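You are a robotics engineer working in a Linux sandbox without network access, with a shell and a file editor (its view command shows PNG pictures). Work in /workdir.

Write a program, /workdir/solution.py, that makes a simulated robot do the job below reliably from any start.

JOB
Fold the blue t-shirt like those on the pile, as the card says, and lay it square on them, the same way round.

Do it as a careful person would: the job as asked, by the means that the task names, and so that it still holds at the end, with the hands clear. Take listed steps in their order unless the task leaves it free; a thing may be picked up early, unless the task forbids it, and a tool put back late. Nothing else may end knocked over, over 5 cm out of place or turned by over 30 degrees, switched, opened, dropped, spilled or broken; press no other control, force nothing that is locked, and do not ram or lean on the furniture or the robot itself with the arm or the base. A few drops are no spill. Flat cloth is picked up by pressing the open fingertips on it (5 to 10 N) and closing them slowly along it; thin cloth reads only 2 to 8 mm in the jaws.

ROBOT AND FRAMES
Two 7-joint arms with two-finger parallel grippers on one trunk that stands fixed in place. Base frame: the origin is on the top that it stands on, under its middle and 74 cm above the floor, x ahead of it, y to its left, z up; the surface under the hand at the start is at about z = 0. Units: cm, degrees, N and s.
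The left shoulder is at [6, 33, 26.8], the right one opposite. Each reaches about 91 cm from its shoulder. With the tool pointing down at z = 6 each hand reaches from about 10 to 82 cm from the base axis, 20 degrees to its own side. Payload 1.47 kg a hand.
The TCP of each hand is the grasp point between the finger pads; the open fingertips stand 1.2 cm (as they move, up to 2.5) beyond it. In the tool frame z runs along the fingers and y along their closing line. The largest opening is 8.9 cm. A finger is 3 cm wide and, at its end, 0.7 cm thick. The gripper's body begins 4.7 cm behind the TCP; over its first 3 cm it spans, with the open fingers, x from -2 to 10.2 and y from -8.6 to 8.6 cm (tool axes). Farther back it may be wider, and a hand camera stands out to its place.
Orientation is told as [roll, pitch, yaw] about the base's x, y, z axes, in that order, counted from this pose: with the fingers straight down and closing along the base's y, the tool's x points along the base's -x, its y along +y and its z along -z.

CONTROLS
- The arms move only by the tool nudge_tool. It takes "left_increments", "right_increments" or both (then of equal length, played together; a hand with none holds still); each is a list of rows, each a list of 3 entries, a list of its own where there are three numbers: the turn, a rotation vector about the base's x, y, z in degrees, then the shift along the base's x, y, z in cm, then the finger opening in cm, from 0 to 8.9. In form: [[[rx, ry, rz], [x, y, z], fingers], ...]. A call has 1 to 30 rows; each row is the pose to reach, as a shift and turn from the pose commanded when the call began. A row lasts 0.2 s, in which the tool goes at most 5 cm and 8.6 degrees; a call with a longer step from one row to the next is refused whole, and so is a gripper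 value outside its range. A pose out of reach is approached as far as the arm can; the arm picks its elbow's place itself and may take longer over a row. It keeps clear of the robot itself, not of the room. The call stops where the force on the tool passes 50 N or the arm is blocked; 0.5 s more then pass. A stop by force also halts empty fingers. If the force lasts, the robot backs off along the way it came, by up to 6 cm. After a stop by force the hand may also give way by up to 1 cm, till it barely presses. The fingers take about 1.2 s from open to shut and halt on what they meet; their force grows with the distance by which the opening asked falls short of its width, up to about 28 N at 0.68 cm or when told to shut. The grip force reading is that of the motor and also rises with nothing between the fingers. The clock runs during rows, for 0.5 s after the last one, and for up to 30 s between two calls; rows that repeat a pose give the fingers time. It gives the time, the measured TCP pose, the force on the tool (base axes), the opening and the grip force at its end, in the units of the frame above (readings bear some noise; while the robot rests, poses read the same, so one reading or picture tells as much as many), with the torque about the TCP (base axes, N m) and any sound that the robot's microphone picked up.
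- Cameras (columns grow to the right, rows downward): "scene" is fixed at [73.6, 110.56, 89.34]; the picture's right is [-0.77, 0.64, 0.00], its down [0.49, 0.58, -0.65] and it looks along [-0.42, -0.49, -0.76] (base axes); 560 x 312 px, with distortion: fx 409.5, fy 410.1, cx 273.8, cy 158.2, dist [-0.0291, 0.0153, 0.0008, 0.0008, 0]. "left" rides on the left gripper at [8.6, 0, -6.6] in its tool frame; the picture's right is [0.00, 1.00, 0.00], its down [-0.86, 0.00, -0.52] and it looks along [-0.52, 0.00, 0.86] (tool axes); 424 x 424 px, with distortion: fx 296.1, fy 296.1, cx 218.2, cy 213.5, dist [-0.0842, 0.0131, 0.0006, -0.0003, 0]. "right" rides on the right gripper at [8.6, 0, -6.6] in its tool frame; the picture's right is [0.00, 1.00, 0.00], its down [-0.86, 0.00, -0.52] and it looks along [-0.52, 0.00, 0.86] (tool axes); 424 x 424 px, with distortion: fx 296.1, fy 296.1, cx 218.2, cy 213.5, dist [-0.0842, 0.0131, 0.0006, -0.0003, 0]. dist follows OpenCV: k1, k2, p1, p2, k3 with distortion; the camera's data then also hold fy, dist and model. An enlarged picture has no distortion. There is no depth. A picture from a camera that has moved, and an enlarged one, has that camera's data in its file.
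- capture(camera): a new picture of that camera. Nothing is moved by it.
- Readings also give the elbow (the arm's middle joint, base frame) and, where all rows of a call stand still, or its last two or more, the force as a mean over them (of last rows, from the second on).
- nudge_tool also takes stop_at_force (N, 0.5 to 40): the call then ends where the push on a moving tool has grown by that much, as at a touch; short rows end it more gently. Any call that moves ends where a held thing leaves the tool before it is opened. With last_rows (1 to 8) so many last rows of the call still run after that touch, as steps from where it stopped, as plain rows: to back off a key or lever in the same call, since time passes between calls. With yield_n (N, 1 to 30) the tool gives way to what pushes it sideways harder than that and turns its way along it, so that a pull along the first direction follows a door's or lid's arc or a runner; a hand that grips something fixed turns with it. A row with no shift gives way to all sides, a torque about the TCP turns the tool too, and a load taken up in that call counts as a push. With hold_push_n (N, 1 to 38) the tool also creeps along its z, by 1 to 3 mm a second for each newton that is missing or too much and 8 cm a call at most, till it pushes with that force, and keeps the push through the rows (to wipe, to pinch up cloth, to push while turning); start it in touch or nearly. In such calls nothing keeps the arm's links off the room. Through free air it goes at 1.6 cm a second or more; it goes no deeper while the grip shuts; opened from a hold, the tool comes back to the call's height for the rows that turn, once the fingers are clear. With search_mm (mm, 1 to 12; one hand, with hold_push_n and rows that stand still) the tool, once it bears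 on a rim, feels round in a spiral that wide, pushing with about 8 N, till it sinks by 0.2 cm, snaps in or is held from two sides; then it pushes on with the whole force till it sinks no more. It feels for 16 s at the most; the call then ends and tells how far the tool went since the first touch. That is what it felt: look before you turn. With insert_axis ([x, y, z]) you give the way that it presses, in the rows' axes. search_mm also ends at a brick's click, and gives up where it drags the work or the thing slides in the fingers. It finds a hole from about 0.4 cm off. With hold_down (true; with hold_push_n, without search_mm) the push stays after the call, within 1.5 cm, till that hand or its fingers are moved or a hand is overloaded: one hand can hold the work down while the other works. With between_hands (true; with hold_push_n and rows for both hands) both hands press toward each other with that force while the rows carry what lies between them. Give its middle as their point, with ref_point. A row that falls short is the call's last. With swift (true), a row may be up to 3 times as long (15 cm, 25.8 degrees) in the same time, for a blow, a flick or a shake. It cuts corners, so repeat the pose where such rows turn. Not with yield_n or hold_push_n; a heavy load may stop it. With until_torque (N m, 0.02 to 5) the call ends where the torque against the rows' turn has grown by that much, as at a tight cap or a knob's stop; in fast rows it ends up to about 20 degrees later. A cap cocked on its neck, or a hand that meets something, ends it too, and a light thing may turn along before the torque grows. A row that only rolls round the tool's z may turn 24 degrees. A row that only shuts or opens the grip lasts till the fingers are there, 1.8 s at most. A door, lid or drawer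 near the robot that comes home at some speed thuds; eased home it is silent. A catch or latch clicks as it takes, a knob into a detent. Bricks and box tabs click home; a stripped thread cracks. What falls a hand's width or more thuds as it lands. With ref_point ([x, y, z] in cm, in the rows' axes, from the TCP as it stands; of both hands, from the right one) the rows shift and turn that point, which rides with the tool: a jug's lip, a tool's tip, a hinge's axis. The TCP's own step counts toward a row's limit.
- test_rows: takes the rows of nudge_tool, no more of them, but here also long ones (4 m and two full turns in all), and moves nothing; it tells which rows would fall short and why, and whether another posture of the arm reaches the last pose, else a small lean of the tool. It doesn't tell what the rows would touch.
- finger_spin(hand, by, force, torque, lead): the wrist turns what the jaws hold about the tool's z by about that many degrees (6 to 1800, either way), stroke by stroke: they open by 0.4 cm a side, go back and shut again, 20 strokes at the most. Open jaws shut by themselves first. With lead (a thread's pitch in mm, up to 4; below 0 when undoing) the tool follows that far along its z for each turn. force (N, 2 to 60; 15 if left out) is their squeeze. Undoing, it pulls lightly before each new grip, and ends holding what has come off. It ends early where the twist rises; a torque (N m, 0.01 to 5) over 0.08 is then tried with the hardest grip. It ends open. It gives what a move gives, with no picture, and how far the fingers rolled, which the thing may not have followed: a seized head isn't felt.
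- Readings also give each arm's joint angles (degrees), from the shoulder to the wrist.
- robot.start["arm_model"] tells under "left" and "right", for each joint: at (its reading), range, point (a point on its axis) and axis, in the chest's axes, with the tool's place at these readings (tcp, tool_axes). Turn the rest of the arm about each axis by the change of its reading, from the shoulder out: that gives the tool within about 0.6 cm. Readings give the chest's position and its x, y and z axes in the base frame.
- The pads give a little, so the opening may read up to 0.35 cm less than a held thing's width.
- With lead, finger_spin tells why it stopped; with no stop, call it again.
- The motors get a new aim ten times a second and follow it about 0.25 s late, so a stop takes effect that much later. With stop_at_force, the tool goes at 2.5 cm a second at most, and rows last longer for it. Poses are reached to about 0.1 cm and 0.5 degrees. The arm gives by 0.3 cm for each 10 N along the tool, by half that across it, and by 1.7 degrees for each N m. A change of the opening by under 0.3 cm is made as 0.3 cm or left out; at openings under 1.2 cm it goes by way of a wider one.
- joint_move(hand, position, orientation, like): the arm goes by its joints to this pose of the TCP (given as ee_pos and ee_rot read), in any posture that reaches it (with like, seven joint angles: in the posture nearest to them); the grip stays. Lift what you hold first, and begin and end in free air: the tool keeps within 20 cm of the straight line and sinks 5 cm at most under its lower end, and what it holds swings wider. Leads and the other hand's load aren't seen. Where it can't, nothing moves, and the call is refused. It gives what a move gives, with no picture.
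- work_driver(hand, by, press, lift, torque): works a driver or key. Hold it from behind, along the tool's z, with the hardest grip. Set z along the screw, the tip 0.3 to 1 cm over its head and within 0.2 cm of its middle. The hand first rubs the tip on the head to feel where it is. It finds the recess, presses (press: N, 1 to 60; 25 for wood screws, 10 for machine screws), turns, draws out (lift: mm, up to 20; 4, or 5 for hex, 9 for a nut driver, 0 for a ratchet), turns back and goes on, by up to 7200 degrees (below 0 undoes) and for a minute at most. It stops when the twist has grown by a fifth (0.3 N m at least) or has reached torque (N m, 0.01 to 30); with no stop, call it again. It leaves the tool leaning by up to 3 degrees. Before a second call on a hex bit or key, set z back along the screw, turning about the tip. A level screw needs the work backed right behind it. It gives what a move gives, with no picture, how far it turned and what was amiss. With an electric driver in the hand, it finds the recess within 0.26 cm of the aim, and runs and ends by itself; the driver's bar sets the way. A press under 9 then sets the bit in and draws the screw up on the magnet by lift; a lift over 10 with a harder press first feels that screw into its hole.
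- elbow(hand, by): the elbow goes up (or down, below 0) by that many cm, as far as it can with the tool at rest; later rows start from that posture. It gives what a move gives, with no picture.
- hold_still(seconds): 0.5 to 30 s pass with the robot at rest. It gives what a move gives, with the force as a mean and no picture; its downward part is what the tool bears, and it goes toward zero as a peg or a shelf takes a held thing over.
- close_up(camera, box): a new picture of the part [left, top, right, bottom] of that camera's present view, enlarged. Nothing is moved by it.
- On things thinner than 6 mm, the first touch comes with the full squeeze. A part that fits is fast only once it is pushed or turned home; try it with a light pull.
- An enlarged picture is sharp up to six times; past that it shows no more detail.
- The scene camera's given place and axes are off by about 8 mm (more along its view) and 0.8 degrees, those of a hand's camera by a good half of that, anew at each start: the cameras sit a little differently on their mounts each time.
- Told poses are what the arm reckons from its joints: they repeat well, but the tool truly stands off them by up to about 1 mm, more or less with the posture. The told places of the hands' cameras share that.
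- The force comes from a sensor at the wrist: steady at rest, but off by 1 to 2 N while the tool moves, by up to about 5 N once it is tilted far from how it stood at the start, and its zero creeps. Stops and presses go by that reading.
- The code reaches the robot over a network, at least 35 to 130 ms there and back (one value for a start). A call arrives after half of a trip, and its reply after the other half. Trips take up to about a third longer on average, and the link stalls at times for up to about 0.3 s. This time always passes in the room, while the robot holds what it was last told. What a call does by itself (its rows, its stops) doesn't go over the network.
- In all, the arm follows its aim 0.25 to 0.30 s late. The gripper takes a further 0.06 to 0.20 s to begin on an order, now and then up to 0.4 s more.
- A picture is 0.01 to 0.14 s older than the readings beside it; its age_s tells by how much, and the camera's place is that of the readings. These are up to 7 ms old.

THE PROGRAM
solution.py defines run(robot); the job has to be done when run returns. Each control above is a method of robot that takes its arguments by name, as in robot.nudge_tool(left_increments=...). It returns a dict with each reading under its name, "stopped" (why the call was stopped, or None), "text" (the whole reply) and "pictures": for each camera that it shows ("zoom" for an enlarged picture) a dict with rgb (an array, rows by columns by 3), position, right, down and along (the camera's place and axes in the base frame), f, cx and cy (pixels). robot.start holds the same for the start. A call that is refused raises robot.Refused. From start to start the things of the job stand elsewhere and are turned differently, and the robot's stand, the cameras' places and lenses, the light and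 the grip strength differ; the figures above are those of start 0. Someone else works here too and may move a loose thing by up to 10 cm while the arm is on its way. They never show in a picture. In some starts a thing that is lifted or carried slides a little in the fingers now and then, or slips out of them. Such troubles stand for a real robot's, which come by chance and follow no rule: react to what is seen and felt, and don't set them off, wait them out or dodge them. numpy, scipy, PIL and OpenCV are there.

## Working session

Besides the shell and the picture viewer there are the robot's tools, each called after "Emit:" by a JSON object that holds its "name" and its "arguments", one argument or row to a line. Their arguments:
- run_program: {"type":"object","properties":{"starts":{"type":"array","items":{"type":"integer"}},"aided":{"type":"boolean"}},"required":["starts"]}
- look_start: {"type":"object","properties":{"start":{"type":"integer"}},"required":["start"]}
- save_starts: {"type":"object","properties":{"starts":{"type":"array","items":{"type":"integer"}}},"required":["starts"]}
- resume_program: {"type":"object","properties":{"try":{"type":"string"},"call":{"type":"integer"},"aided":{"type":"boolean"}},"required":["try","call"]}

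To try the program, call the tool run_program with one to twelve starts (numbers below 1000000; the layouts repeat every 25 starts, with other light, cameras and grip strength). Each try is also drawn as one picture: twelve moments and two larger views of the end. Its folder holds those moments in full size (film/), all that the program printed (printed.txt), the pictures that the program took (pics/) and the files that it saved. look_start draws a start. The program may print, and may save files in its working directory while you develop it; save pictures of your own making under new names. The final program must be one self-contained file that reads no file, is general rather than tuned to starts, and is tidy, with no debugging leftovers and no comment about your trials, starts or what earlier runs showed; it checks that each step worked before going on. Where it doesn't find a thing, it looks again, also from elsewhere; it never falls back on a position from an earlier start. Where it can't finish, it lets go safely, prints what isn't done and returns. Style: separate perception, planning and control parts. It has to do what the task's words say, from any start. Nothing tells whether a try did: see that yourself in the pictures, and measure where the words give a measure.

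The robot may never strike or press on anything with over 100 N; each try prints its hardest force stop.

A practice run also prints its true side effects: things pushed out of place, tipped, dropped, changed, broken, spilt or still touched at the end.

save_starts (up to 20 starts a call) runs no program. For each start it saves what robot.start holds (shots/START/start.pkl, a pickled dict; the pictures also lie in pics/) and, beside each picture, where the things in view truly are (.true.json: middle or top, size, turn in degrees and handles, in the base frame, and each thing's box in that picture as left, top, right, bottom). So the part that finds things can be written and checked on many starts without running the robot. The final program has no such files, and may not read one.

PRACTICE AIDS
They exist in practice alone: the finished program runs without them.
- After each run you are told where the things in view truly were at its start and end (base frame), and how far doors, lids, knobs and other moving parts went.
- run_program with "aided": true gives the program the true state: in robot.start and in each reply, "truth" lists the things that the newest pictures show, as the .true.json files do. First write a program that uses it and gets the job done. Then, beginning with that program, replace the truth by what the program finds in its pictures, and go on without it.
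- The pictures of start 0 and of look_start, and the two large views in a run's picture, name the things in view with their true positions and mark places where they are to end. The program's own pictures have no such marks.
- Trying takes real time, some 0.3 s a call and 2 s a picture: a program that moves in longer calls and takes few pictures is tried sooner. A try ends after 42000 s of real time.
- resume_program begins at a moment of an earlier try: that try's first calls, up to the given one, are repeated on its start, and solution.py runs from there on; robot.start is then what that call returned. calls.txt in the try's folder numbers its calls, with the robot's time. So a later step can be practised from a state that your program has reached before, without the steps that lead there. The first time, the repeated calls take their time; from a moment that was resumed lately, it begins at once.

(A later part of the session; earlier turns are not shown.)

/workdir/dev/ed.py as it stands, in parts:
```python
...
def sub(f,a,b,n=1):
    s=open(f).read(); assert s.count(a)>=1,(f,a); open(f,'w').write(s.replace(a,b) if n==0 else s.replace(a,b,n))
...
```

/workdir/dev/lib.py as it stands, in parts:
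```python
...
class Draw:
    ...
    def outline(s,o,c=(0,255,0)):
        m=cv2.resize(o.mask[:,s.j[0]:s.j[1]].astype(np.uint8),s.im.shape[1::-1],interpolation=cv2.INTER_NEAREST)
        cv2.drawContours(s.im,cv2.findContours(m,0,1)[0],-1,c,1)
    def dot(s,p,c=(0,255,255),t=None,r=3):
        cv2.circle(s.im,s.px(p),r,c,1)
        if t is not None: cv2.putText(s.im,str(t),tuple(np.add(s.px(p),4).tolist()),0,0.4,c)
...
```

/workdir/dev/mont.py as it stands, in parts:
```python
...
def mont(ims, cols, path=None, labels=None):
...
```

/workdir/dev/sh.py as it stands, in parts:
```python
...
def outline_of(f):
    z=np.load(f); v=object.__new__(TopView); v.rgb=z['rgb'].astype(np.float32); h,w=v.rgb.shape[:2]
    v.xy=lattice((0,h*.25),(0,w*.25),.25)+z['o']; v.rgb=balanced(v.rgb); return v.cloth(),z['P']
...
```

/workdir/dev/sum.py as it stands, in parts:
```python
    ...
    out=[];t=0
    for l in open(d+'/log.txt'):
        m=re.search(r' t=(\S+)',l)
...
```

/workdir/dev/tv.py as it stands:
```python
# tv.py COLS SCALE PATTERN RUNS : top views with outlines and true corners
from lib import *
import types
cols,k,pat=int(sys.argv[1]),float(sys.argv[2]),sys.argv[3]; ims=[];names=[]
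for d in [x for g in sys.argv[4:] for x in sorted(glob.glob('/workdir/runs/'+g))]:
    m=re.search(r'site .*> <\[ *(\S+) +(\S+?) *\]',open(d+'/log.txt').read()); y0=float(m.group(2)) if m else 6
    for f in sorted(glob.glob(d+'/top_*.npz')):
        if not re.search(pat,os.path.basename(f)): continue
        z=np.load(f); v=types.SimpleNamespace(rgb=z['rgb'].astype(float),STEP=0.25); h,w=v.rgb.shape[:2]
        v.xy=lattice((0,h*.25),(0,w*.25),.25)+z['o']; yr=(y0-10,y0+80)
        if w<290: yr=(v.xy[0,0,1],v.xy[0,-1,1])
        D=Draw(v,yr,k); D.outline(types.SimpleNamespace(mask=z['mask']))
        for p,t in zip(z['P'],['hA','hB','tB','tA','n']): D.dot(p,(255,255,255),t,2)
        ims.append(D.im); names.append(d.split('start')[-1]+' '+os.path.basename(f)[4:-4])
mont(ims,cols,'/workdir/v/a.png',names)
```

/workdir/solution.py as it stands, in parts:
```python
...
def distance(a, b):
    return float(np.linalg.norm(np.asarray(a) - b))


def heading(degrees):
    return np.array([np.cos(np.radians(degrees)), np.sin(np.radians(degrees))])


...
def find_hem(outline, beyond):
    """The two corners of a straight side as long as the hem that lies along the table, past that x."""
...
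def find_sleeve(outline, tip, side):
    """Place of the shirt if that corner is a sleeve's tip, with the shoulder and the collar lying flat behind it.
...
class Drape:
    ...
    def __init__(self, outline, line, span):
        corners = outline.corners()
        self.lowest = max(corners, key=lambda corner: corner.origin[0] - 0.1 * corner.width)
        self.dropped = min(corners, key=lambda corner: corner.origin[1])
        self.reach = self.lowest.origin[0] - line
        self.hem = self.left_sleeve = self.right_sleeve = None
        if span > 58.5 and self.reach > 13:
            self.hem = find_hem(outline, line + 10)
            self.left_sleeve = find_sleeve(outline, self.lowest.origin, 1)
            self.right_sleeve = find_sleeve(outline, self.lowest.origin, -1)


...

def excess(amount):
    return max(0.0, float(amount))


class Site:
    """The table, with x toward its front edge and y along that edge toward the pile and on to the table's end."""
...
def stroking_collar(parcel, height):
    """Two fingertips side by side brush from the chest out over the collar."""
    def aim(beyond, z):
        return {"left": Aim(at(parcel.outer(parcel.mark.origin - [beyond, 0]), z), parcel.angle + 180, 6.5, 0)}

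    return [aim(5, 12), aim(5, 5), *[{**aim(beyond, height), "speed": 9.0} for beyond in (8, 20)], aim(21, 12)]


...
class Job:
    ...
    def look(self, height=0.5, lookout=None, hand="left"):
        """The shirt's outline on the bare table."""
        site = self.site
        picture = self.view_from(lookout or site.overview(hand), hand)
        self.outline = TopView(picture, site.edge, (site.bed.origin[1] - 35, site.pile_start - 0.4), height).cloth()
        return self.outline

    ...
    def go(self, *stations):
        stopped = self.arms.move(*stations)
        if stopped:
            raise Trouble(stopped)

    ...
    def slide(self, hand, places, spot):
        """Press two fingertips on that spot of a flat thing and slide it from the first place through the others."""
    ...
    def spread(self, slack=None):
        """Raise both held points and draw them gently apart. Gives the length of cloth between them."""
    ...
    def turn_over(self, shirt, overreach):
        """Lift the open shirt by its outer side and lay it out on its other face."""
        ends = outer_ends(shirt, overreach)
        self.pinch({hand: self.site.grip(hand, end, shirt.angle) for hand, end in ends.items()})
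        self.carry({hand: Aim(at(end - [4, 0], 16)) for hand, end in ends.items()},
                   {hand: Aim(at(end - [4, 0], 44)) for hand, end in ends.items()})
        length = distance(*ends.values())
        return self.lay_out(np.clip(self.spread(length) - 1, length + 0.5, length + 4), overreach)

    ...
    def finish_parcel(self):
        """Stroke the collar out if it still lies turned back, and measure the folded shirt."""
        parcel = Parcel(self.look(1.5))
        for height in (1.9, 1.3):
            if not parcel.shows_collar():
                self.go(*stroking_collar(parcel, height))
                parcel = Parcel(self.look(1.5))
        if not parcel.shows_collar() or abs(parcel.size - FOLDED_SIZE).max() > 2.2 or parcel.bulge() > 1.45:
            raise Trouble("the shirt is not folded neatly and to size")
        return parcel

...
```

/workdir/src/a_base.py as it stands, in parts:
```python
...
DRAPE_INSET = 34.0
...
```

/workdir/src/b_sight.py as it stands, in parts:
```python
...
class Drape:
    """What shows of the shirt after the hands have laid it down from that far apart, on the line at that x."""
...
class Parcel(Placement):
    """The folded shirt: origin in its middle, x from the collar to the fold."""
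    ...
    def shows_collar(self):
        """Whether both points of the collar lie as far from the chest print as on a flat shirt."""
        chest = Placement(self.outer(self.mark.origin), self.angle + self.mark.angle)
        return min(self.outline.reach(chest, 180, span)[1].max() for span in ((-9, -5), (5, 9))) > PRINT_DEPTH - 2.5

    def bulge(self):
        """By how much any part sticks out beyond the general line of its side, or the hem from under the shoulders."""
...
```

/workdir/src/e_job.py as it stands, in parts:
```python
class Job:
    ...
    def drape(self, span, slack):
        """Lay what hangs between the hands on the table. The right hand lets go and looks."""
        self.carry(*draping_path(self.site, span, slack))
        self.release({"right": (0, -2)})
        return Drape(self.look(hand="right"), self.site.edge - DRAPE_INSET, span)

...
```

```bash
cd /workdir; ls runs/035_start59/*.npz runs/034_start51/*.npz | xargs -n1 basename | tr '\n' ' '; cat dev/sh.py; cat > /tmp/y.py <<'E'
from sh import *
import glob,os
for d in sorted(glob.glob('/workdir/runs/03[1245]_*')):
    fs=sorted(glob.glob(d+'/top_*finish*.npz')+glob.glob(d+'/top_*turn_round*.npz'))
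    if not fs: continue
    s=os.path.basename(d)
    for f in fs:
        try:
            p=Parcel(outline_of(f)); s+=' | %s %.1f %.1f b%.1f %s'%(os.path.basename(f)[4:7],*p.size,p.bulge(),'c' if p.shows_collar() else 'NOCOLLAR')
        except Exception as e: s+=' | '+str(e)
    print(s)
E
cd dev; PYTHONPATH=.:$PYTHONPATH python /tmp/y.py
```

```text
top_030_open_out.npz top_033_open_out.npz top_042_take_tail.npz top_052_drape.npz top_065_drape.npz top_076_lay_out.npz top_089_lay_out.npz top_098_fold_outer_sleeve.npz top_107_fold_outer_sleeve.npz top_119_finish_parcel.npz top_131_turn_round.npz top_150_slide_pile.npz top_159_check_stack.npz top_030_None.npz top_033_None.npz top_055_pick_up.npz top_057_pick_up.npz top_066_take_tail.npz top_076_drape.npz top_089_drape.npz top_101_lay_out.npz top_114_lay_out.npz top_123_fold_outer_side.npz top_132_fold_outer_side.npz top_147_finish_parcel.npz top_151_finish_parcel.npz top_162_turn_round.npz top_175_attempt.npz top_184_check_stack.npz from lib import *
import types
def outline_of(f):
    z=np.load(f); v=object.__new__(TopView); v.rgb=z['rgb'].astype(np.float32); h,w=v.rgb.shape[:2]
    v.xy=lattice((0,h*.25),(0,w*.25),.25)+z['o']; v.rgb=balanced(v.rgb); return v.cloth(),z['P']
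if __name__=='__main__':
  ims=[];names=[]
  for f in [x for g in sys.argv[1:] for x in sorted(glob.glob('/workdir/runs/'+g+'/top_*drape.npz'))]:
    o,P=outline_of(f); c=max(o.corners(),key=lambda c:c.origin[0]-0.1*c.width); tip=c.origin
    seam = SLEEVE_TIP - SHOULDER
    ring = tip + np.linalg.norm(seam) * heading(np.arange(-75.0, -135.0, -0.5)).T
    turn = Placement([0, 0], bearing(tip - ring[(o.depth(ring) > 0).argmax()]) - bearing(seam))
    s = Placement(tip - turn.outer(SLEEVE_TIP), turn.angle)
    marks = np.concatenate([along(SHOULDER_LINE[:2])[::-1] * [-1, 1], along(SHOULDER_LINE)])
    d=o.depth(s.outer(marks)); print(f[14:],round(s.angle),round(c.width),d.min().round(1),d.max().round(1),'neck',s.inner(P[4,:2]),'tB',s.inner(P[2,:2]),bool(find_shoulder(o,tip)),bool(find_hem(o,o.view.xy[-1,0,0]-24)))
    if not find_hem(o,o.view.xy[-1,0,0]-24):
        y=o.view.xy[0,0,1]; D=Draw(o.view,(y+21,y+111),1.5); D.outline(o); D.line(s.outer(marks)); D.dot(s.outer(SHOULDER_GRIP)); ims.append(D.im); names.append(f[14:-4])
  mont(ims,3,'/workdir/v/a.png',names)
031_start28 | 'tuple' object has no attribute 'chest_print'
031_start44 | 'tuple' object has no attribute 'chest_print' | 'tuple' object has no attribute 'chest_print' | 'tuple' object has no attribute 'chest_print' | 'tuple' object has no attribute 'chest_print'
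031_start61 | 'tuple' object has no attribute 'chest_print' | 'tuple' object has no attribute 'chest_print'
032_start27 | 'tuple' object has no attribute 'chest_print' | 'tuple' object has no attribute 'chest_print'
032_start29 | 'tuple' object has no attribute 'chest_print' | 'tuple' object has no attribute 'chest_print' | 'tuple' object has no attribute 'chest_print'
032_start30 | 'tuple' object has no attribute 'chest_print' | 'tuple' object has no attribute 'chest_print'
032_start34 | 'tuple' object has no attribute 'chest_print' | 'tuple' object has no attribute 'chest_print'
032_start37 | 'tuple' object has no attribute 'chest_print' | 'tuple' object has no attribute 'chest_print' | 'tuple' object has no attribute 'chest_print'
032_start39 | 'tuple' object has no attribute 'chest_print' | 'tuple' object has no attribute 'chest_print'
032_start41 | 'tuple' object has no attribute 'chest_print' | 'tuple' object has no attribute 'chest_print'
032_start42 | 'tuple' object has no attribute 'chest_print' | 'tuple' object has no attribute 'chest_print'
032_start45 | 'tuple' object has no attribute 'chest_print' | 'tuple' object has no attribute 'chest_print'
032_start49 | 'tuple' object has no attribute 'chest_print' | 'tuple' object has no attribute 'chest_print'
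034_start51 | 'tuple' object has no attribute 'chest_print' | 'tuple' object has no attribute 'chest_print'
034_start53 | 'tuple' object has no attribute 'chest_print' | 'tuple' object has no attribute 'chest_print'
034_start60 | 'tuple' object has no attribute 'chest_print' | 'tuple' object has no attribute 'chest_print'
034_start63 | 'tuple' object has no attribute 'chest_print' | 'tuple' object has no attribute 'chest_print'
034_start72 | 'tuple' object has no attribute 'chest_print' | 'tuple' object has no attribute 'chest_print'
034_start75 | 'tuple' object has no attribute 'chest_print' | 'tuple' object has no attribute 'chest_print'
034_start81 | 'tuple' object has no attribute 'chest_print'
035_start52 | 'tuple' object has no attribute 'chest_print' | 'tuple' object has no attribute 'chest_print' | 'tuple' object has no attribute 'chest_print'
035_start54 | 'tuple' object has no attribute 'chest_print' | 'tuple' object has no attribute 'chest_print'
035_start57 | 'tuple' object has no attribute 'chest_print' | 'tuple' object has no attribute 'chest_print'
035_start59 | 'tuple' object has no attribute 'chest_print' | 'tuple' object has no attribute 'chest_print' | 'tuple' object has no attribute 'chest_print'
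035_start62 | 'tuple' object has no attribute 'chest_print' | 'tuple' object has no attribute 'chest_print' | 'tuple' object has no attribute 'chest_print'
035_start64 | 'tuple' object has no attribute 'chest_print' | 'tuple' object has no attribute 'chest_print'
035_start67 | 'tuple' object has no attribute 'chest_print' | 'tuple' object has no attribute 'chest_print' | 'tuple' object has no attribute 'chest_print'
035_start90 | 'tuple' object has no attribute 'chest_print' | 'tuple' object has no attribute 'chest_print'
035_start98 | 'tuple' object has no attribute 'chest_print'
```

```bash
cd /workdir; sed -i 's/outline_of(f))/outline_of(f)[0])/' /tmp/y.py; cd dev; PYTHONPATH=.:$PYTHONPATH python /tmp/y.py; cd ..; python dev/tv.py 7 1.1 'turn_round|check' '035_*' '034_*'
```

```text
031_start28 | 121 35.0 31.5 b0.5 c
031_start44 | 116 36.4 28.9 b1.2 c | 126 35.9 29.2 b1.5 c | 135 36.5 29.2 b1.2 c | 144 36.4 29.0 b1.2 c
031_start61 | 119 36.2 29.7 b1.0 c | 129 36.2 30.1 b1.4 c
032_start27 | 122 36.4 28.0 b0.5 c | 130 33.1 27.9 b3.4 NOCOLLAR
032_start29 | 114 37.2 29.0 b0.5 c | 121 36.2 29.1 b1.8 c | 130 36.2 28.4 b1.2 c
032_start30 | 111 36.5 27.7 b0.5 c | 122 36.2 27.5 b0.5 c
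032_start34 | 112 36.1 29.0 b0.5 c | 122 35.6 28.8 b0.5 c
032_start37 | 123 37.3 29.0 b1.0 c | 131 36.9 28.6 b0.9 c | 139 36.9 28.5 b1.2 c
032_start39 | 116 36.7 28.8 b0.5 c | 125 36.5 28.9 b1.1 c
032_start41 | 122 35.2 30.2 b1.4 c | 133 35.3 30.1 b2.0 c
032_start42 | 119 36.0 29.0 b0.2 c | 130 35.4 29.1 b0.2 c
032_start45 | 130 36.8 30.1 b2.8 c | 141 37.1 30.6 b2.9 c
032_start49 | 120 35.5 29.1 b1.0 c | the folded shirt does not show its front
034_start51 | 119 37.0 29.4 b1.0 c | 131 37.2 29.4 b1.5 c
034_start53 | 129 36.9 29.0 b0.5 c | 141 36.8 29.2 b0.5 c
034_start60 | 167 36.7 29.1 b0.2 c | 179 36.0 29.0 b1.0 c
034_start63 | 122 35.6 29.1 b0.6 c | 131 35.5 29.1 b0.5 c
034_start72 | 308 36.2 28.4 b0.4 c | 320 35.7 28.2 b0.9 c
034_start75 | 129 37.6 28.7 b0.8 c | 139 36.5 28.5 b1.6 c
034_start81 | 111 35.1 29.5 b1.8 c
035_start52 | 170 37.7 28.2 b5.8 NOCOLLAR | 174 37.6 28.3 b1.4 c | 185 37.4 28.6 b1.1 c
035_start54 | 199 36.4 28.5 b1.0 c | 209 36.2 28.1 b1.0 c
035_start57 | 193 36.8 29.2 b0.5 c | 205 36.3 29.0 b0.8 c
035_start59 | 147 33.9 28.1 b0.2 NOCOLLAR | 151 37.2 28.1 b0.4 c | 162 36.7 28.2 b0.2 c
035_start62 | 170 32.7 29.6 b0.5 NOCOLLAR | 174 34.6 29.7 b1.2 NOCOLLAR | 178 28.9 29.2 b9.8 NOCOLLAR
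035_start64 | 199 36.3 29.5 b1.2 c | 209 36.1 29.2 b1.0 c
035_start67 | 157 36.8 29.0 b12.4 NOCOLLAR | 161 37.0 29.0 b0.6 c | 172 36.5 29.1 b0.5 c
035_start90 | 108 35.9 29.4 b0.5 c | 119 35.0 28.8 b0.5 c
035_start98 | 215 36.4 29.0 b0.3 c
```

View /workdir/v/a.png

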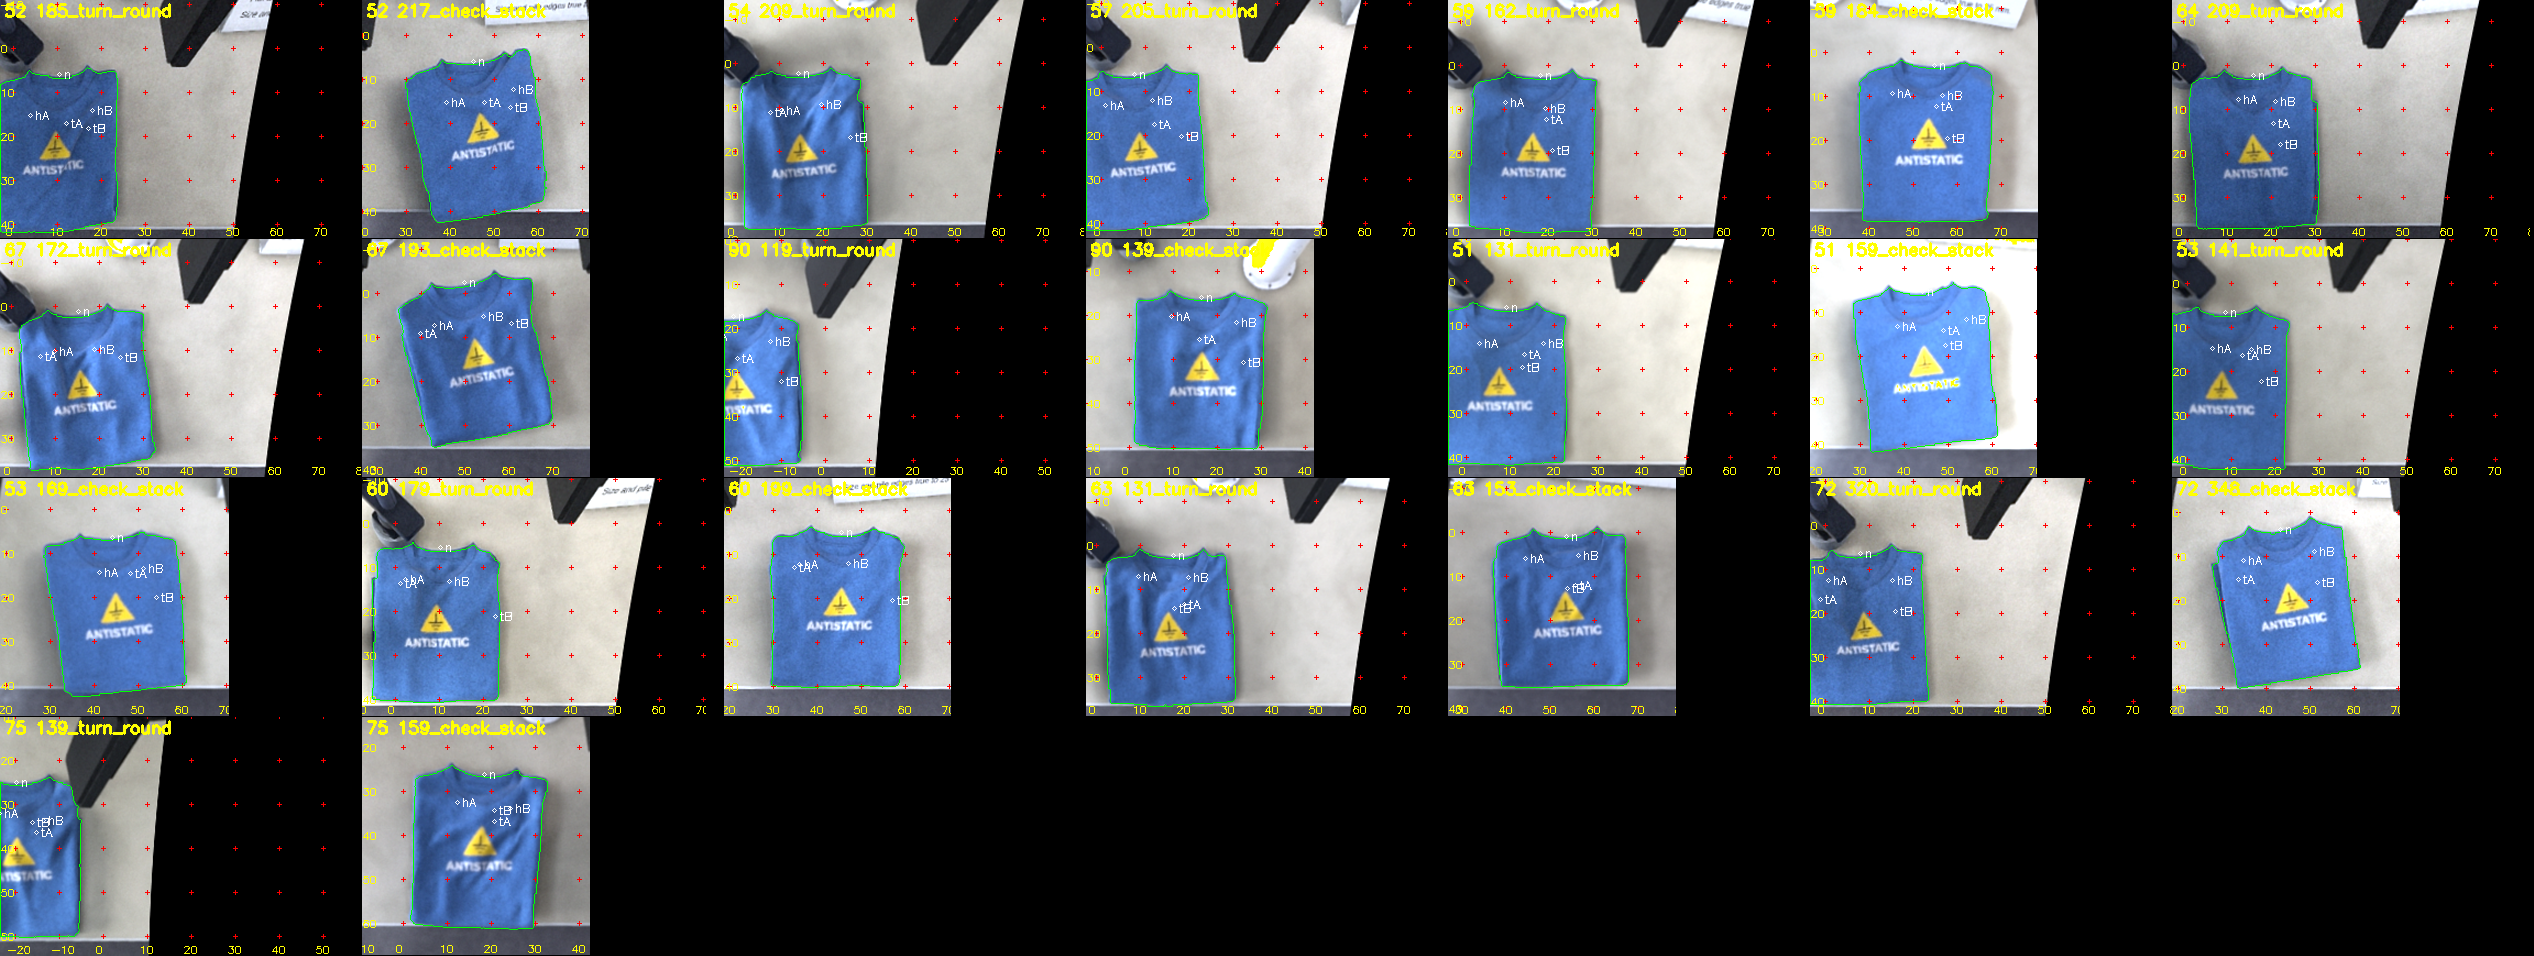

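```bash
cd /workdir; head -12 runs/035_start59/calls.txt | cut -c1-300; ls runs/035_start59 | head -40; ls runs/035_start59/pics | head; cat runs/035_start59/pics/$(ls runs/035_start59/pics | grep json | tail -1); cat dev/dbg.py dev/f1.py dev/mk.sh
```

```text
1 3.6 s joint_move
2 7.6 s joint_move
3 7.7 s capture
4 10.4 s nudge_tool
5 10.5 s capture
6 14.6 s nudge_tool
7 14.7 s capture
8 14.8 s capture
9 17.1 s nudge_tool
10 19.1 s joint_move
11 19.2 s capture
12 23.8 s nudge_tool
calls.txt
ck_000_survey.pkl
ck_008_slide_pile.pkl
ck_033_take_end.pkl
ck_046_attempt.pkl
ck_046_fold_and_stack.pkl
ck_046_pick_up.pkl
ck_046_put_down.pkl
ck_048_slide_pile.pkl
ck_057_take_end.pkl
ck_061_take_tail.pkl
ck_069_open_out.pkl
ck_069_spread.pkl
ck_069_take_by_side.pkl
ck_071_drape.pkl
ck_076_regrip.pkl
ck_082_spread.pkl
ck_084_drape.pkl
ck_092_spread.pkl
ck_094_lay_out.pkl
ck_101_turn_over.pkl
ck_106_spread.pkl
ck_108_lay_out.pkl
ck_114_fold_outer_side.pkl
ck_123_fold_outer_sleeve.pkl
ck_132_fold_across.pkl
ck_145_finish_parcel.pkl
ck_151_turn_round.pkl
ck_162_slide_pile.pkl
ck_175_stack.pkl
ck_182_check_stack.pkl
ck_186_push_pile_home.pkl
ck_186_tidy_up.pkl
film
film.png
log.txt
pics
printed.txt
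solution.py
top_030_None.npz
000_left.json
000_left.png
000_right.json
000_right.png
000_scene.json
000_scene.png
004_left.json
004_left.png
006_left.json
006_left.png
{"position": [102.31, 30.76, 72.5], "right": [-0.1407, 0.9901, 0.0], "down": [0.5992, 0.0851, -0.7961], "along": [-0.7882, -0.112, -0.6052], "f": 409.5, "cx": 273.8, "cy": 158.2, "fy": 410.1, "dist": [-0.0291, 0.0153, 0.0008, 0.0008, 0], "model": "radial", "age_s": 0.024}

# ---- development only
import time, pickle, json, os, traceback
np.set_printoptions(precision=1,suppress=True,linewidth=200)
def log(*a): print(*a,file=open('log.txt','a'))
Arms.force=lambda s,h:s.to_base.inv().apply(s.state[h+"_wrist_force"])
_call=Arms.call
DEV={}
def _dcall(s,name,**k):
    t=time.time(); s.n=getattr(s,'n',0)+1; DEV['arms']=s
    try: r=_call(s,name,**k)
    except Trouble as e:
        log(f'#{s.n} REFUSED',e); raise
    if name in('capture','close_up'):
        out=[]
        for th in r.get('truth') or []:
            if th['name']=='blue t-shirt':
                s.P=P=s.to_base.inv().apply(np.array(th['own_corners']+[th['neck']])); out+=['TRUTH',*P,'C',*s.to_base.inv().apply(np.array(th['corners']))[:,:2],'open',th['lies_open'],'top',th['top_z'],{k:v for k,v in th.items() if k not in('name','centre','corners','top_z','own_corners','lies_open','neck','box')} or '']
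            elif th['name'].startswith('folded') and th['centre'][2]>2: out+=['PILE',s.to_base.inv().apply(th['centre'])[:2],round(wrap(th['yaw']-90-s.angle,180),1)]
        log(f"#{s.n} pic {k.get('camera')}",*out)
    else:
        extra=[l for l in r['text'].split('\n') if 'reach' in l or 'short' in l or 'sound' in l or 'heard' in l]
        log(f"#{s.n} {name[:5]} real {time.time()-t:.0f} t={s.state['clock']}",*[f"| {h[0]} {s.tip(h)} F{s.force(h)} o{s.state[h+'_opening']} q{[int(q) for q in s.state[h+'_joint angles']]}" for h in HANDS if h+'_increments' in k or k.get('hand')==h],(r.get('stopped') or '')[:110],*extra)
    return r
Arms.call=_dcall
def fmt(o):
    if isinstance(o,Placement): return f"<{o.origin} {o.angle:.1f} {getattr(o,'size','')}{round(getattr(o,'width',0)) or ''}>"
    if isinstance(o,Aim): return f"Aim({o.tip} y{o.yaw and round(o.yaw)})"
    if isinstance(o,(tuple,list)): return '('+' '.join(fmt(x) for x in o)+')'
    if isinstance(o,dict): return ' '.join(k[0]+':'+fmt(v) for k,v in o.items())
    if isinstance(o,float): return f'{o:.1f}'
    return str(o) if isinstance(o,(str,int,np.ndarray)) else ''
def enc(o):
    if isinstance(o,dict): return {k:enc(v) for k,v in o.items()}
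    if isinstance(o,list): return [enc(v) for v in o]
    if type(o).__name__ in globals() and hasattr(o,'__dict__') and not isinstance(o,Rotation): return ('@'+type(o).__name__,enc(o.__dict__))
    return o
def dec(o):
    if isinstance(o,tuple) and len(o)==2 and isinstance(o[0],str) and o[0][0]=='@':
        x=object.__new__(globals()[o[0][1:]]); x.__dict__.update(dec(o[1])); return x
    if isinstance(o,dict): return {k:dec(v) for k,v in o.items()}
    if isinstance(o,list): return [dec(v) for v in o]
    return o
def _wrap(name,f,job=False):
    def g(*a,**k):
        old=DEV.get('step')
        if job:
            j=a[0]; n=getattr(j.arms,'n',0); log('>>',name,fmt(a[1:])); DEV['step']=name if name not in('pinch','look','slide') else DEV.get('step')
            if name not in('pinch','look','slide'): pickle.dump(enc(dict(angle=j.arms.angle,aims=j.arms.aims,site=j.site,n=n,bias=j.arms.camera_bias)),open(f'ck_{n:03d}_{name}.pkl','wb'))
        try: r=f(*a,**k)
        except Exception as e:
            log('!!',name,repr(e)[:150]); raise
        finally: DEV['step']=old
        if fmt(r): log('  =',name,fmt(r))
        if name in('open_out','fold_outer_side'): prof(r)
        return r
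    return g
for _n in list(vars(Job)):
    if _n[0]!='_' and callable(getattr(Job,_n)) and _n not in('go','carry','touch','release','look','view_from','mind_time','look_at_pile','look_at_stack','held_spots','look_at_heap','withdraw'): setattr(Job,_n,_wrap(_n,getattr(Job,_n),True))
for _n in 'find_pile find_edge find_collar loose_end tail_end find_hem find_sleeve folding_line free_run sideways_shift next_push find_sleeve_tip'.split():
    if _n in globals(): globals()[_n]=_wrap(_n,globals()[_n])
_pi=Parcel.__init__
def _dpi(p,o): _pi(p,o); log('  parcel',fmt(p),'mark',fmt(p.mark),'collar',p.shows_collar())
Parcel.__init__=_dpi
Parcel.bulge=_wrap('bulge',Parcel.bulge)
Parcel.placed_on=_wrap('placed_on',Parcel.placed_on)
_shirt=TopView.cloth
def _dshirt(v,*a,**k):
    o=None
    try: o=_shirt(v,*a,**k); return o
    finally:
        A=DEV['arms']; np.savez_compressed(f"top_{A.n:03d}_{DEV['step']}.npz",rgb=v.rgb.astype(np.uint8),o=v.xy[0,0],mask=o.mask if o else is_blue(v.rgb),P=getattr(A,'P',np.zeros((0,3))))
TopView.cloth=_dshirt
_carry=Job.carry
def _dcarry(j,*st,**k):
    try: _carry(j,*st,**k)
    finally:
        if DEV['step'] in FILM: j.arms.picture('scene')
Job.carry=_dcarry
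FILM=('stack',);FILM0=('turn_over','lay_out','fold_outer_side','fold_outer_sleeve','fold_across','stack_by_fold','stack_by_sides','stack')
def restore(job,d,ck):
    import glob
    c=dec(pickle.load(open(f'/workdir/runs/{d}/{ck}.pkl','rb')))
    job.arms.set_frame(c['angle']); job.arms.aims=c['aims']; job.site=c['site']; job.arms.camera_bias=c.get('bias',{'left':np.array([0.8,0])}); job.arms.n=c['n']; DEV['arms']=job.arms
def prof(s):
    vs=range(6,66,6); sd=Strip.sides(s,vs); log('  frame',fmt(s),'miss',round(s.miss,1),'len',s.outline.extent(s,90,0),'corner',s.inner(s.corner) if hasattr(s,'corner') else ''); log('  inner',sd[:,0]); log('  outer',sd[:,1]); log('  width',sd.sum(1)); return s
def check(j):
    DEV['step']='check'; s=j.site
    TopView(j.view_from(Site.lookout(s.pile.origin,50)),s.edge,s.pile.origin[1]+np.array([-40,30]),4.5).cloth()
ATTEMPTS=3; TIME_LIMIT=420
_run=run
_survey=Job.survey
def _s(j):
    _survey(j); s=j.site; log('site',s.edge,fmt(s.pile),fmt(s.bed)); log('end',s.end,'park',fmt(s.parking),'clear',s.clearing,'stand',fmt(s.stand),'bias',j.arms.camera_bias)
Job.survey=_s
def run(robot):
    log(time.ctime())
    try: _run(robot)
    except Exception: log(traceback.format_exc()[-900:])
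    DEV['arms'].picture('scene'); log('END',time.ctime())
#!/bin/bash
cd /workdir
cat src/[a-e]_*.py dev/dbg.py $1 > solution.py
python -c "exec(open('solution.py').read())"; python -m pyflakes solution.py 2>/dev/null; date
```

```bash
cd /workdir; cat > /tmp/y.py <<'E'
from sh import *
import glob,os,re
ims=[];names=[]
for d in sorted(glob.glob('/workdir/runs/03[1245]_*')):
    log=open(d+'/log.txt').read()
    for f in sorted(glob.glob(d+'/top_*drape.npz')):
        n=int(os.path.basename(f)[4:7])
        pre=log[:log.find('#%d pic'%n)]
        span=float(re.findall(r'>> drape \(([0-9.]+)',pre)[-1])
        o,P=outline_of(f); edge=o.view.xy[0,0,0]+52
        D=Drape(o,edge-DRAPE_INSET,99)
        if span<=58.5:
            print(os.path.basename(d),n,span,round(D.reach),bool(D.hem),bool(D.left_sleeve),bool(D.right_sleeve))
            if D.hem or D.left_sleeve or D.right_sleeve:
                y=o.view.xy[0,0,1]; W=Draw(o.view,(y+25,y+115),0.9); W.outline(o)
                for p,t in zip(P,['hA','hB','tB','tA','n']): W.dot(p,(255,255,255),t,2)
                if D.hem:
                    for c in D.hem: W.dot(c.origin,(255,0,0),'',4)
                ims.append(W.im); names.append('%s %d s%d %s'%(d[-7:],n,span,'H'*bool(D.hem)+'L'*bool(D.left_sleeve)+'R'*bool(D.right_sleeve)))
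mont(ims,5,'/workdir/v/a.png',names)
E
cd dev; PYTHONPATH=.:$PYTHONPATH python /tmp/y.py
```

```text
031_start50 58 53.1 14 False False False
031_start50 88 40.9 20 False True False
031_start50 176 51.1 16 False False False
034_start58 159 57.6 14 False False False
034_start65 63 58.0 22 False True False
034_start65 96 49.8 9 False False False
034_start65 250 44.6 10 False False False
034_start71 151 56.8 20 False True False
034_start71 211 54.0 35 False False False
034_start71 240 47.2 10 False False False
034_start72 193 47.2 10 False False False
034_start73 84 49.6 7 False False False
034_start73 117 58.5 12 False False False
034_start81 149 56.4 9 False False False
034_start81 182 42.0 19 False True False
034_start86 58 58.4 8 False False False
034_start86 94 57.3 34 False False False
034_start86 114 52.6 33 True True False
034_start86 126 47.3 35 True False False
034_start86 151 50.4 10 False False False
034_start86 226 47.3 15 False False False
035_start111 215 57.0 27 False False True
035_start25 122 56.4 23 False False True
035_start25 162 50.3 22 False False False
035_start25 203 52.7 20 False False False
035_start52 58 41.6 14 False False False
035_start54 48 42.6 26 False False True
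035_start62 50 53.6 10 False False False
035_start62 61 53.4 32 False False True
035_start62 220 41.1 14 False False False
035_start64 113 41.7 22 False False True
035_start70 46 54.8 22 True False False
035_start70 110 42.7 23 False False False
035_start70 130 55.2 26 False False False
035_start98 42 53.3 10 False False False
035_start98 80 58.2 11 False False False
035_start98 121 54.9 24 True False True
```

View /workdir/v/a.png

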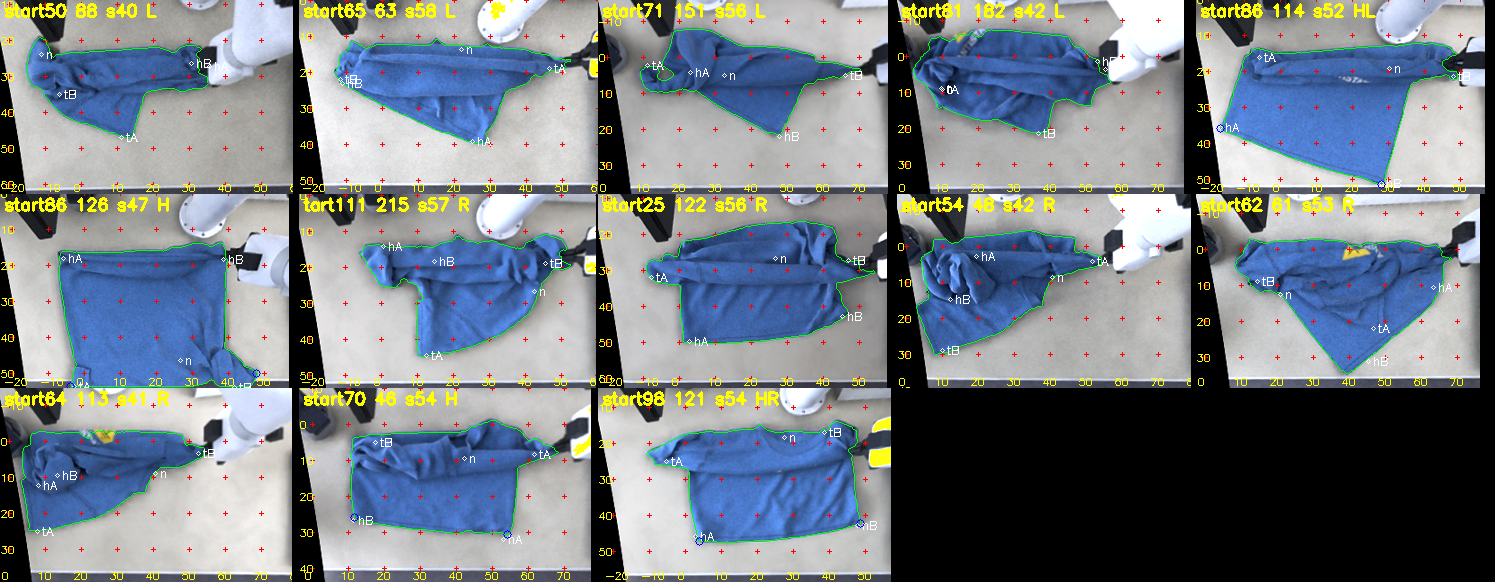

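```bash
cd /workdir; cp -r src src_v9; cat dev/ed.py; cat > /tmp/x.py <<'E'
from ed import *
sub(B,'''        self.dropped = min(corners, key=lambda corner: corner.origin[1])
        self.reach = self.lowest.origin[0] - line
        self.hem = self.left_sleeve = self.right_sleeve = None
        if span > 58.5 and self.reach > 13:
            self.hem = find_hem(outline, line + 10)
            self.left_sleeve = find_sleeve(outline, self.lowest.origin, 1)
            self.right_sleeve = find_sleeve(outline, self.lowest.origin, -1)
''','''        self.dropped = min(corners, key=lambda corner: corner.origin[1] + 2 * excess(corner.origin[0] - line - 10))
        self.reach = self.lowest.origin[0] - line
        self.hem = self.left_sleeve = self.right_sleeve = None
        if self.reach > 13:
            self.right_sleeve = find_sleeve(outline, self.lowest.origin, -1)
        if self.reach > 13 and span > 52:
            self.hem = find_hem(outline, line + 10)
            self.left_sleeve = find_sleeve(outline, self.lowest.origin, 1)
''')
sub(C,'''def excess(amount):
    return max(0.0, float(amount))


''','')
sub(A,'''def heading(degrees):''','''def excess(amount):
    return max(0.0, float(amount))


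def heading(degrees):''')
sub(E,'''np.clip(self.spread(length) - 1, length + 0.5, length + 4), overreach)''','''max(min(self.spread(length) - 1, 63.5), length + 0.5), overreach)''')
sub(E,'''        parcel = Parcel(self.look(1.5))
        for height in (1.9, 1.3):
            if not parcel.shows_collar():
                self.go(*stroking_collar(parcel, height))
                parcel = Parcel(self.look(1.5))
''','''        parcel = place = Parcel(self.look(1.5))
        for height in (1.9, 1.3):
            if not parcel.shows_collar():
                self.go(*stroking_collar(parcel, height))
                parcel = Parcel(self.look(1.5))
            if distance(parcel.origin, place.origin) > 5:
                self.slide("left", [parcel, place], [3, 0])
                parcel = Parcel(self.look(1.5))
''')
E
cd dev; PYTHONPATH=. python /tmp/x.py; cd ..; cat src/[a-e]_*.py > solution.py; python -m pyflakes solution.py; awk 'length>120{print FILENAME": "FNR": "length}' solution.py; python - <<'E'
import re,ast
s=open('/workdir/solution.py').read()
t=ast.parse(s)
names=[n.name for n in ast.walk(t) if isinstance(n,(ast.FunctionDef,ast.ClassDef))]+[x.id for n in t.body if isinstance(n,ast.Assign) for x in n.targets]
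print([n for n in names if len(re.findall(r'\b'+n+r'\b',s))<2])
E
cat dev/mock.py | head -80
```

```text
import os
os.chdir('/workdir')
def sub(f,a,b,n=1):
    s=open(f).read(); assert s.count(a)>=1,(f,a); open(f,'w').write(s.replace(a,b) if n==0 else s.replace(a,b,n))
def between(f,a,b,new):
    s=open(f).read(); i=s.index(a); j=s.index(b,i) if b else len(s); open(f,'w').write(s[:i]+new+s[j:])
A,B,C,D,E=['src/'+x for x in('a_base.py','b_sight.py','c_plan.py','d_control.py','e_job.py')]
solution.py: 405: 121
solution.py: 488: 121
solution.py: 726: 121
solution.py: 1169: 121
solution.py: 1403: 128
['run']
import os,sys,shutil,pickle,json,glob
shutil.rmtree('/tmp/mock',ignore_errors=True); os.makedirs('/tmp/mock'); os.chdir('/tmp/mock')
exec(compile(open('/workdir/solution.py').read(),'/workdir/solution.py','exec'))
START=int(sys.argv[1]) if len(sys.argv)>1 else 13
def png(f,a):
    d=json.load(open(f[:-4]+'.json')); d['rgb']=cv2.imread(f)[...,::-1]; return Picture(d,a.to_base.inv())
class R:
    class Refused(Exception): pass
    def __init__(s): s.start=pickle.load(open(f'/workdir/shots/{START}/start.pkl','rb')); s.s=dict(s.start,text='',stopped=None)
    def joint_move(s,hand,position,orientation,like): s.s=dict(s.s); s.s[hand+'_ee_pos']=position; s.s[hand+'_ee_rot']=orientation; return s.s
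    def hold_still(s,seconds): return s.s
    def nudge_tool(s,**k):
        s.s=dict(s.s); s.s['stopped']=None
        for h in HANDS:
            rows=k.get(h+'_increments')
            if not rows: continue
            P=np.array([[0,0,0]]+[r[1] for r in rows]); Q=Rotation.from_rotvec([[0,0,0]]+[r[0] for r in rows],degrees=True)
            assert np.linalg.norm(np.diff(P,axis=0),axis=1).max()<=5 and np.degrees((Q[1:]*Q[:-1].inv()).magnitude()).max()<=8.6
            r=rows[-1]
            if 'stop_at_force' in k: r=rows[min(len(rows)//2,13)]; s.s['stopped']='touch'
            s.s[h+'_ee_pos']=list(np.add(s.s[h+'_ee_pos'],r[1])); s.s[h+'_opening']=max(r[2],0.82)
            s.s[h+'_ee_rot']=list((Rotation.from_rotvec(r[0],degrees=True)*Rotation.from_euler('xyz',s.s[h+'_ee_rot'],degrees=True)).as_euler('xyz',degrees=True))
            n=len(rows)
        s.s['clock']=round(s.s['clock']+0.2*n+0.6,1); return s.s
PICS=sorted(glob.glob(f'/workdir/keep/p{START}/*_left.png'))[1:]
def inpoly(p,q):
    r=np.zeros(len(q),bool)
    for a,b in zip(p,np.roll(p,1,0)): r^=((a[1]>q[:,1])!=(b[1]>q[:,1]))&(q[:,0]<(b[0]-a[0])*(q[:,1]-a[1])/(b[1]-a[1]+1e-9)+a[0])
    return r
class Fake:
    def __init__(s,polys,mark=None): s.polys=polys; s.mark=mark
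    def colours(s,P):
        xy=P[...,:2].reshape(-1,2); rgb=np.zeros((len(xy),3),np.float32)+[170,160,150]
        for p in s.polys: rgb[inpoly(p,xy)]=[40,70,130]
        for m in s.mark or []:
            q=m.inner(xy); rgb[np.linalg.norm(q,axis=1)<2.8]=[200,170,30]; rgb[(abs(q[:,0]-6)<1)&(abs(q[:,1])<6)]=[200,200,200]
        return rgb.reshape(P.shape)
def rect(p,h): return p.outer(np.array(h)*[[1,1],[1,-1],[-1,-1],[-1,1]])
cnt={}
def pic(a,cam):
    st=DEV['step']; cnt[st]=n=cnt.get(st,0)+1
    if st=='survey': return png(PICS[n-1],a)
    s=J.site; b=s.bed
    if st=='slide_pile' and n%2==0: s.pile=GOAL[0]
    if st=='push_pile_home': s.pile=s.home
    polys=[rect(s.pile,PILE_HALF)]; marks=[Placement(s.pile.outer(PRINT_ON_PILE),s.pile.angle)]
    half=SHOULDER_LINE.tolist()+[[27.5,28],[23,27],[23.4,66.7]]
    if st in(None,'pick_up','take_end','take_tail'): polys+=[b.outer([[0,20],[10,30],[0,45],[-10,30]])]
    if st=='drape' and n%2==1: polys+=[b.outer([[-12,8],[20,15],[20,58],[-12,68]])]
    if st=='drape' and n%2==0: polys+=[Placement(b.outer([0,22]),49).outer(half[:-1]+[[-10,10],[-7.7,0]])]
    if st=='lay_out':
        polys+=[b.outer(half+[[-14,66.7],[-14,3.3],[-7.6,0]])]
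        if cam!='scene' and n==2: marks+=[Placement(b.outer([0,18]),90)]
    if st=='fold_outer_side' and n==1: polys+=[b.outer(half[:5]+[[20,8],[14,14],[14,66.7],[-14,66.7],[-14,3.3],[-7.6,0]])]
    if st=='fold_outer_side' and n>1: polys+=[b.outer(half[:5]+[[14,66.7],[-14,66.7],[-14,3.3],[-7.6,0]])]
    if st in('turn_round','finish_parcel'):
        p=Placement(b.outer([0,45]),-90) if st=='finish_parcel' else s.stand
        polys+=[rect(p,[18,14])]; marks+=[Placement(p.outer([0,0]),p.angle)]
    return Fake(polys,marks)
Arms.picture=pic
GOAL=[None]; _sp=Job.slide_pile
def sp(j,g): GOAL[0]=g; cnt['slide_pile']=0; _sp(j,g)
Job.slide_pile=sp
_init=Job.__init__
def init(j,r):
    global J; _init(j,r); J=j
Job.__init__=init
run(R())
python3.13: No module named pyflakes
```

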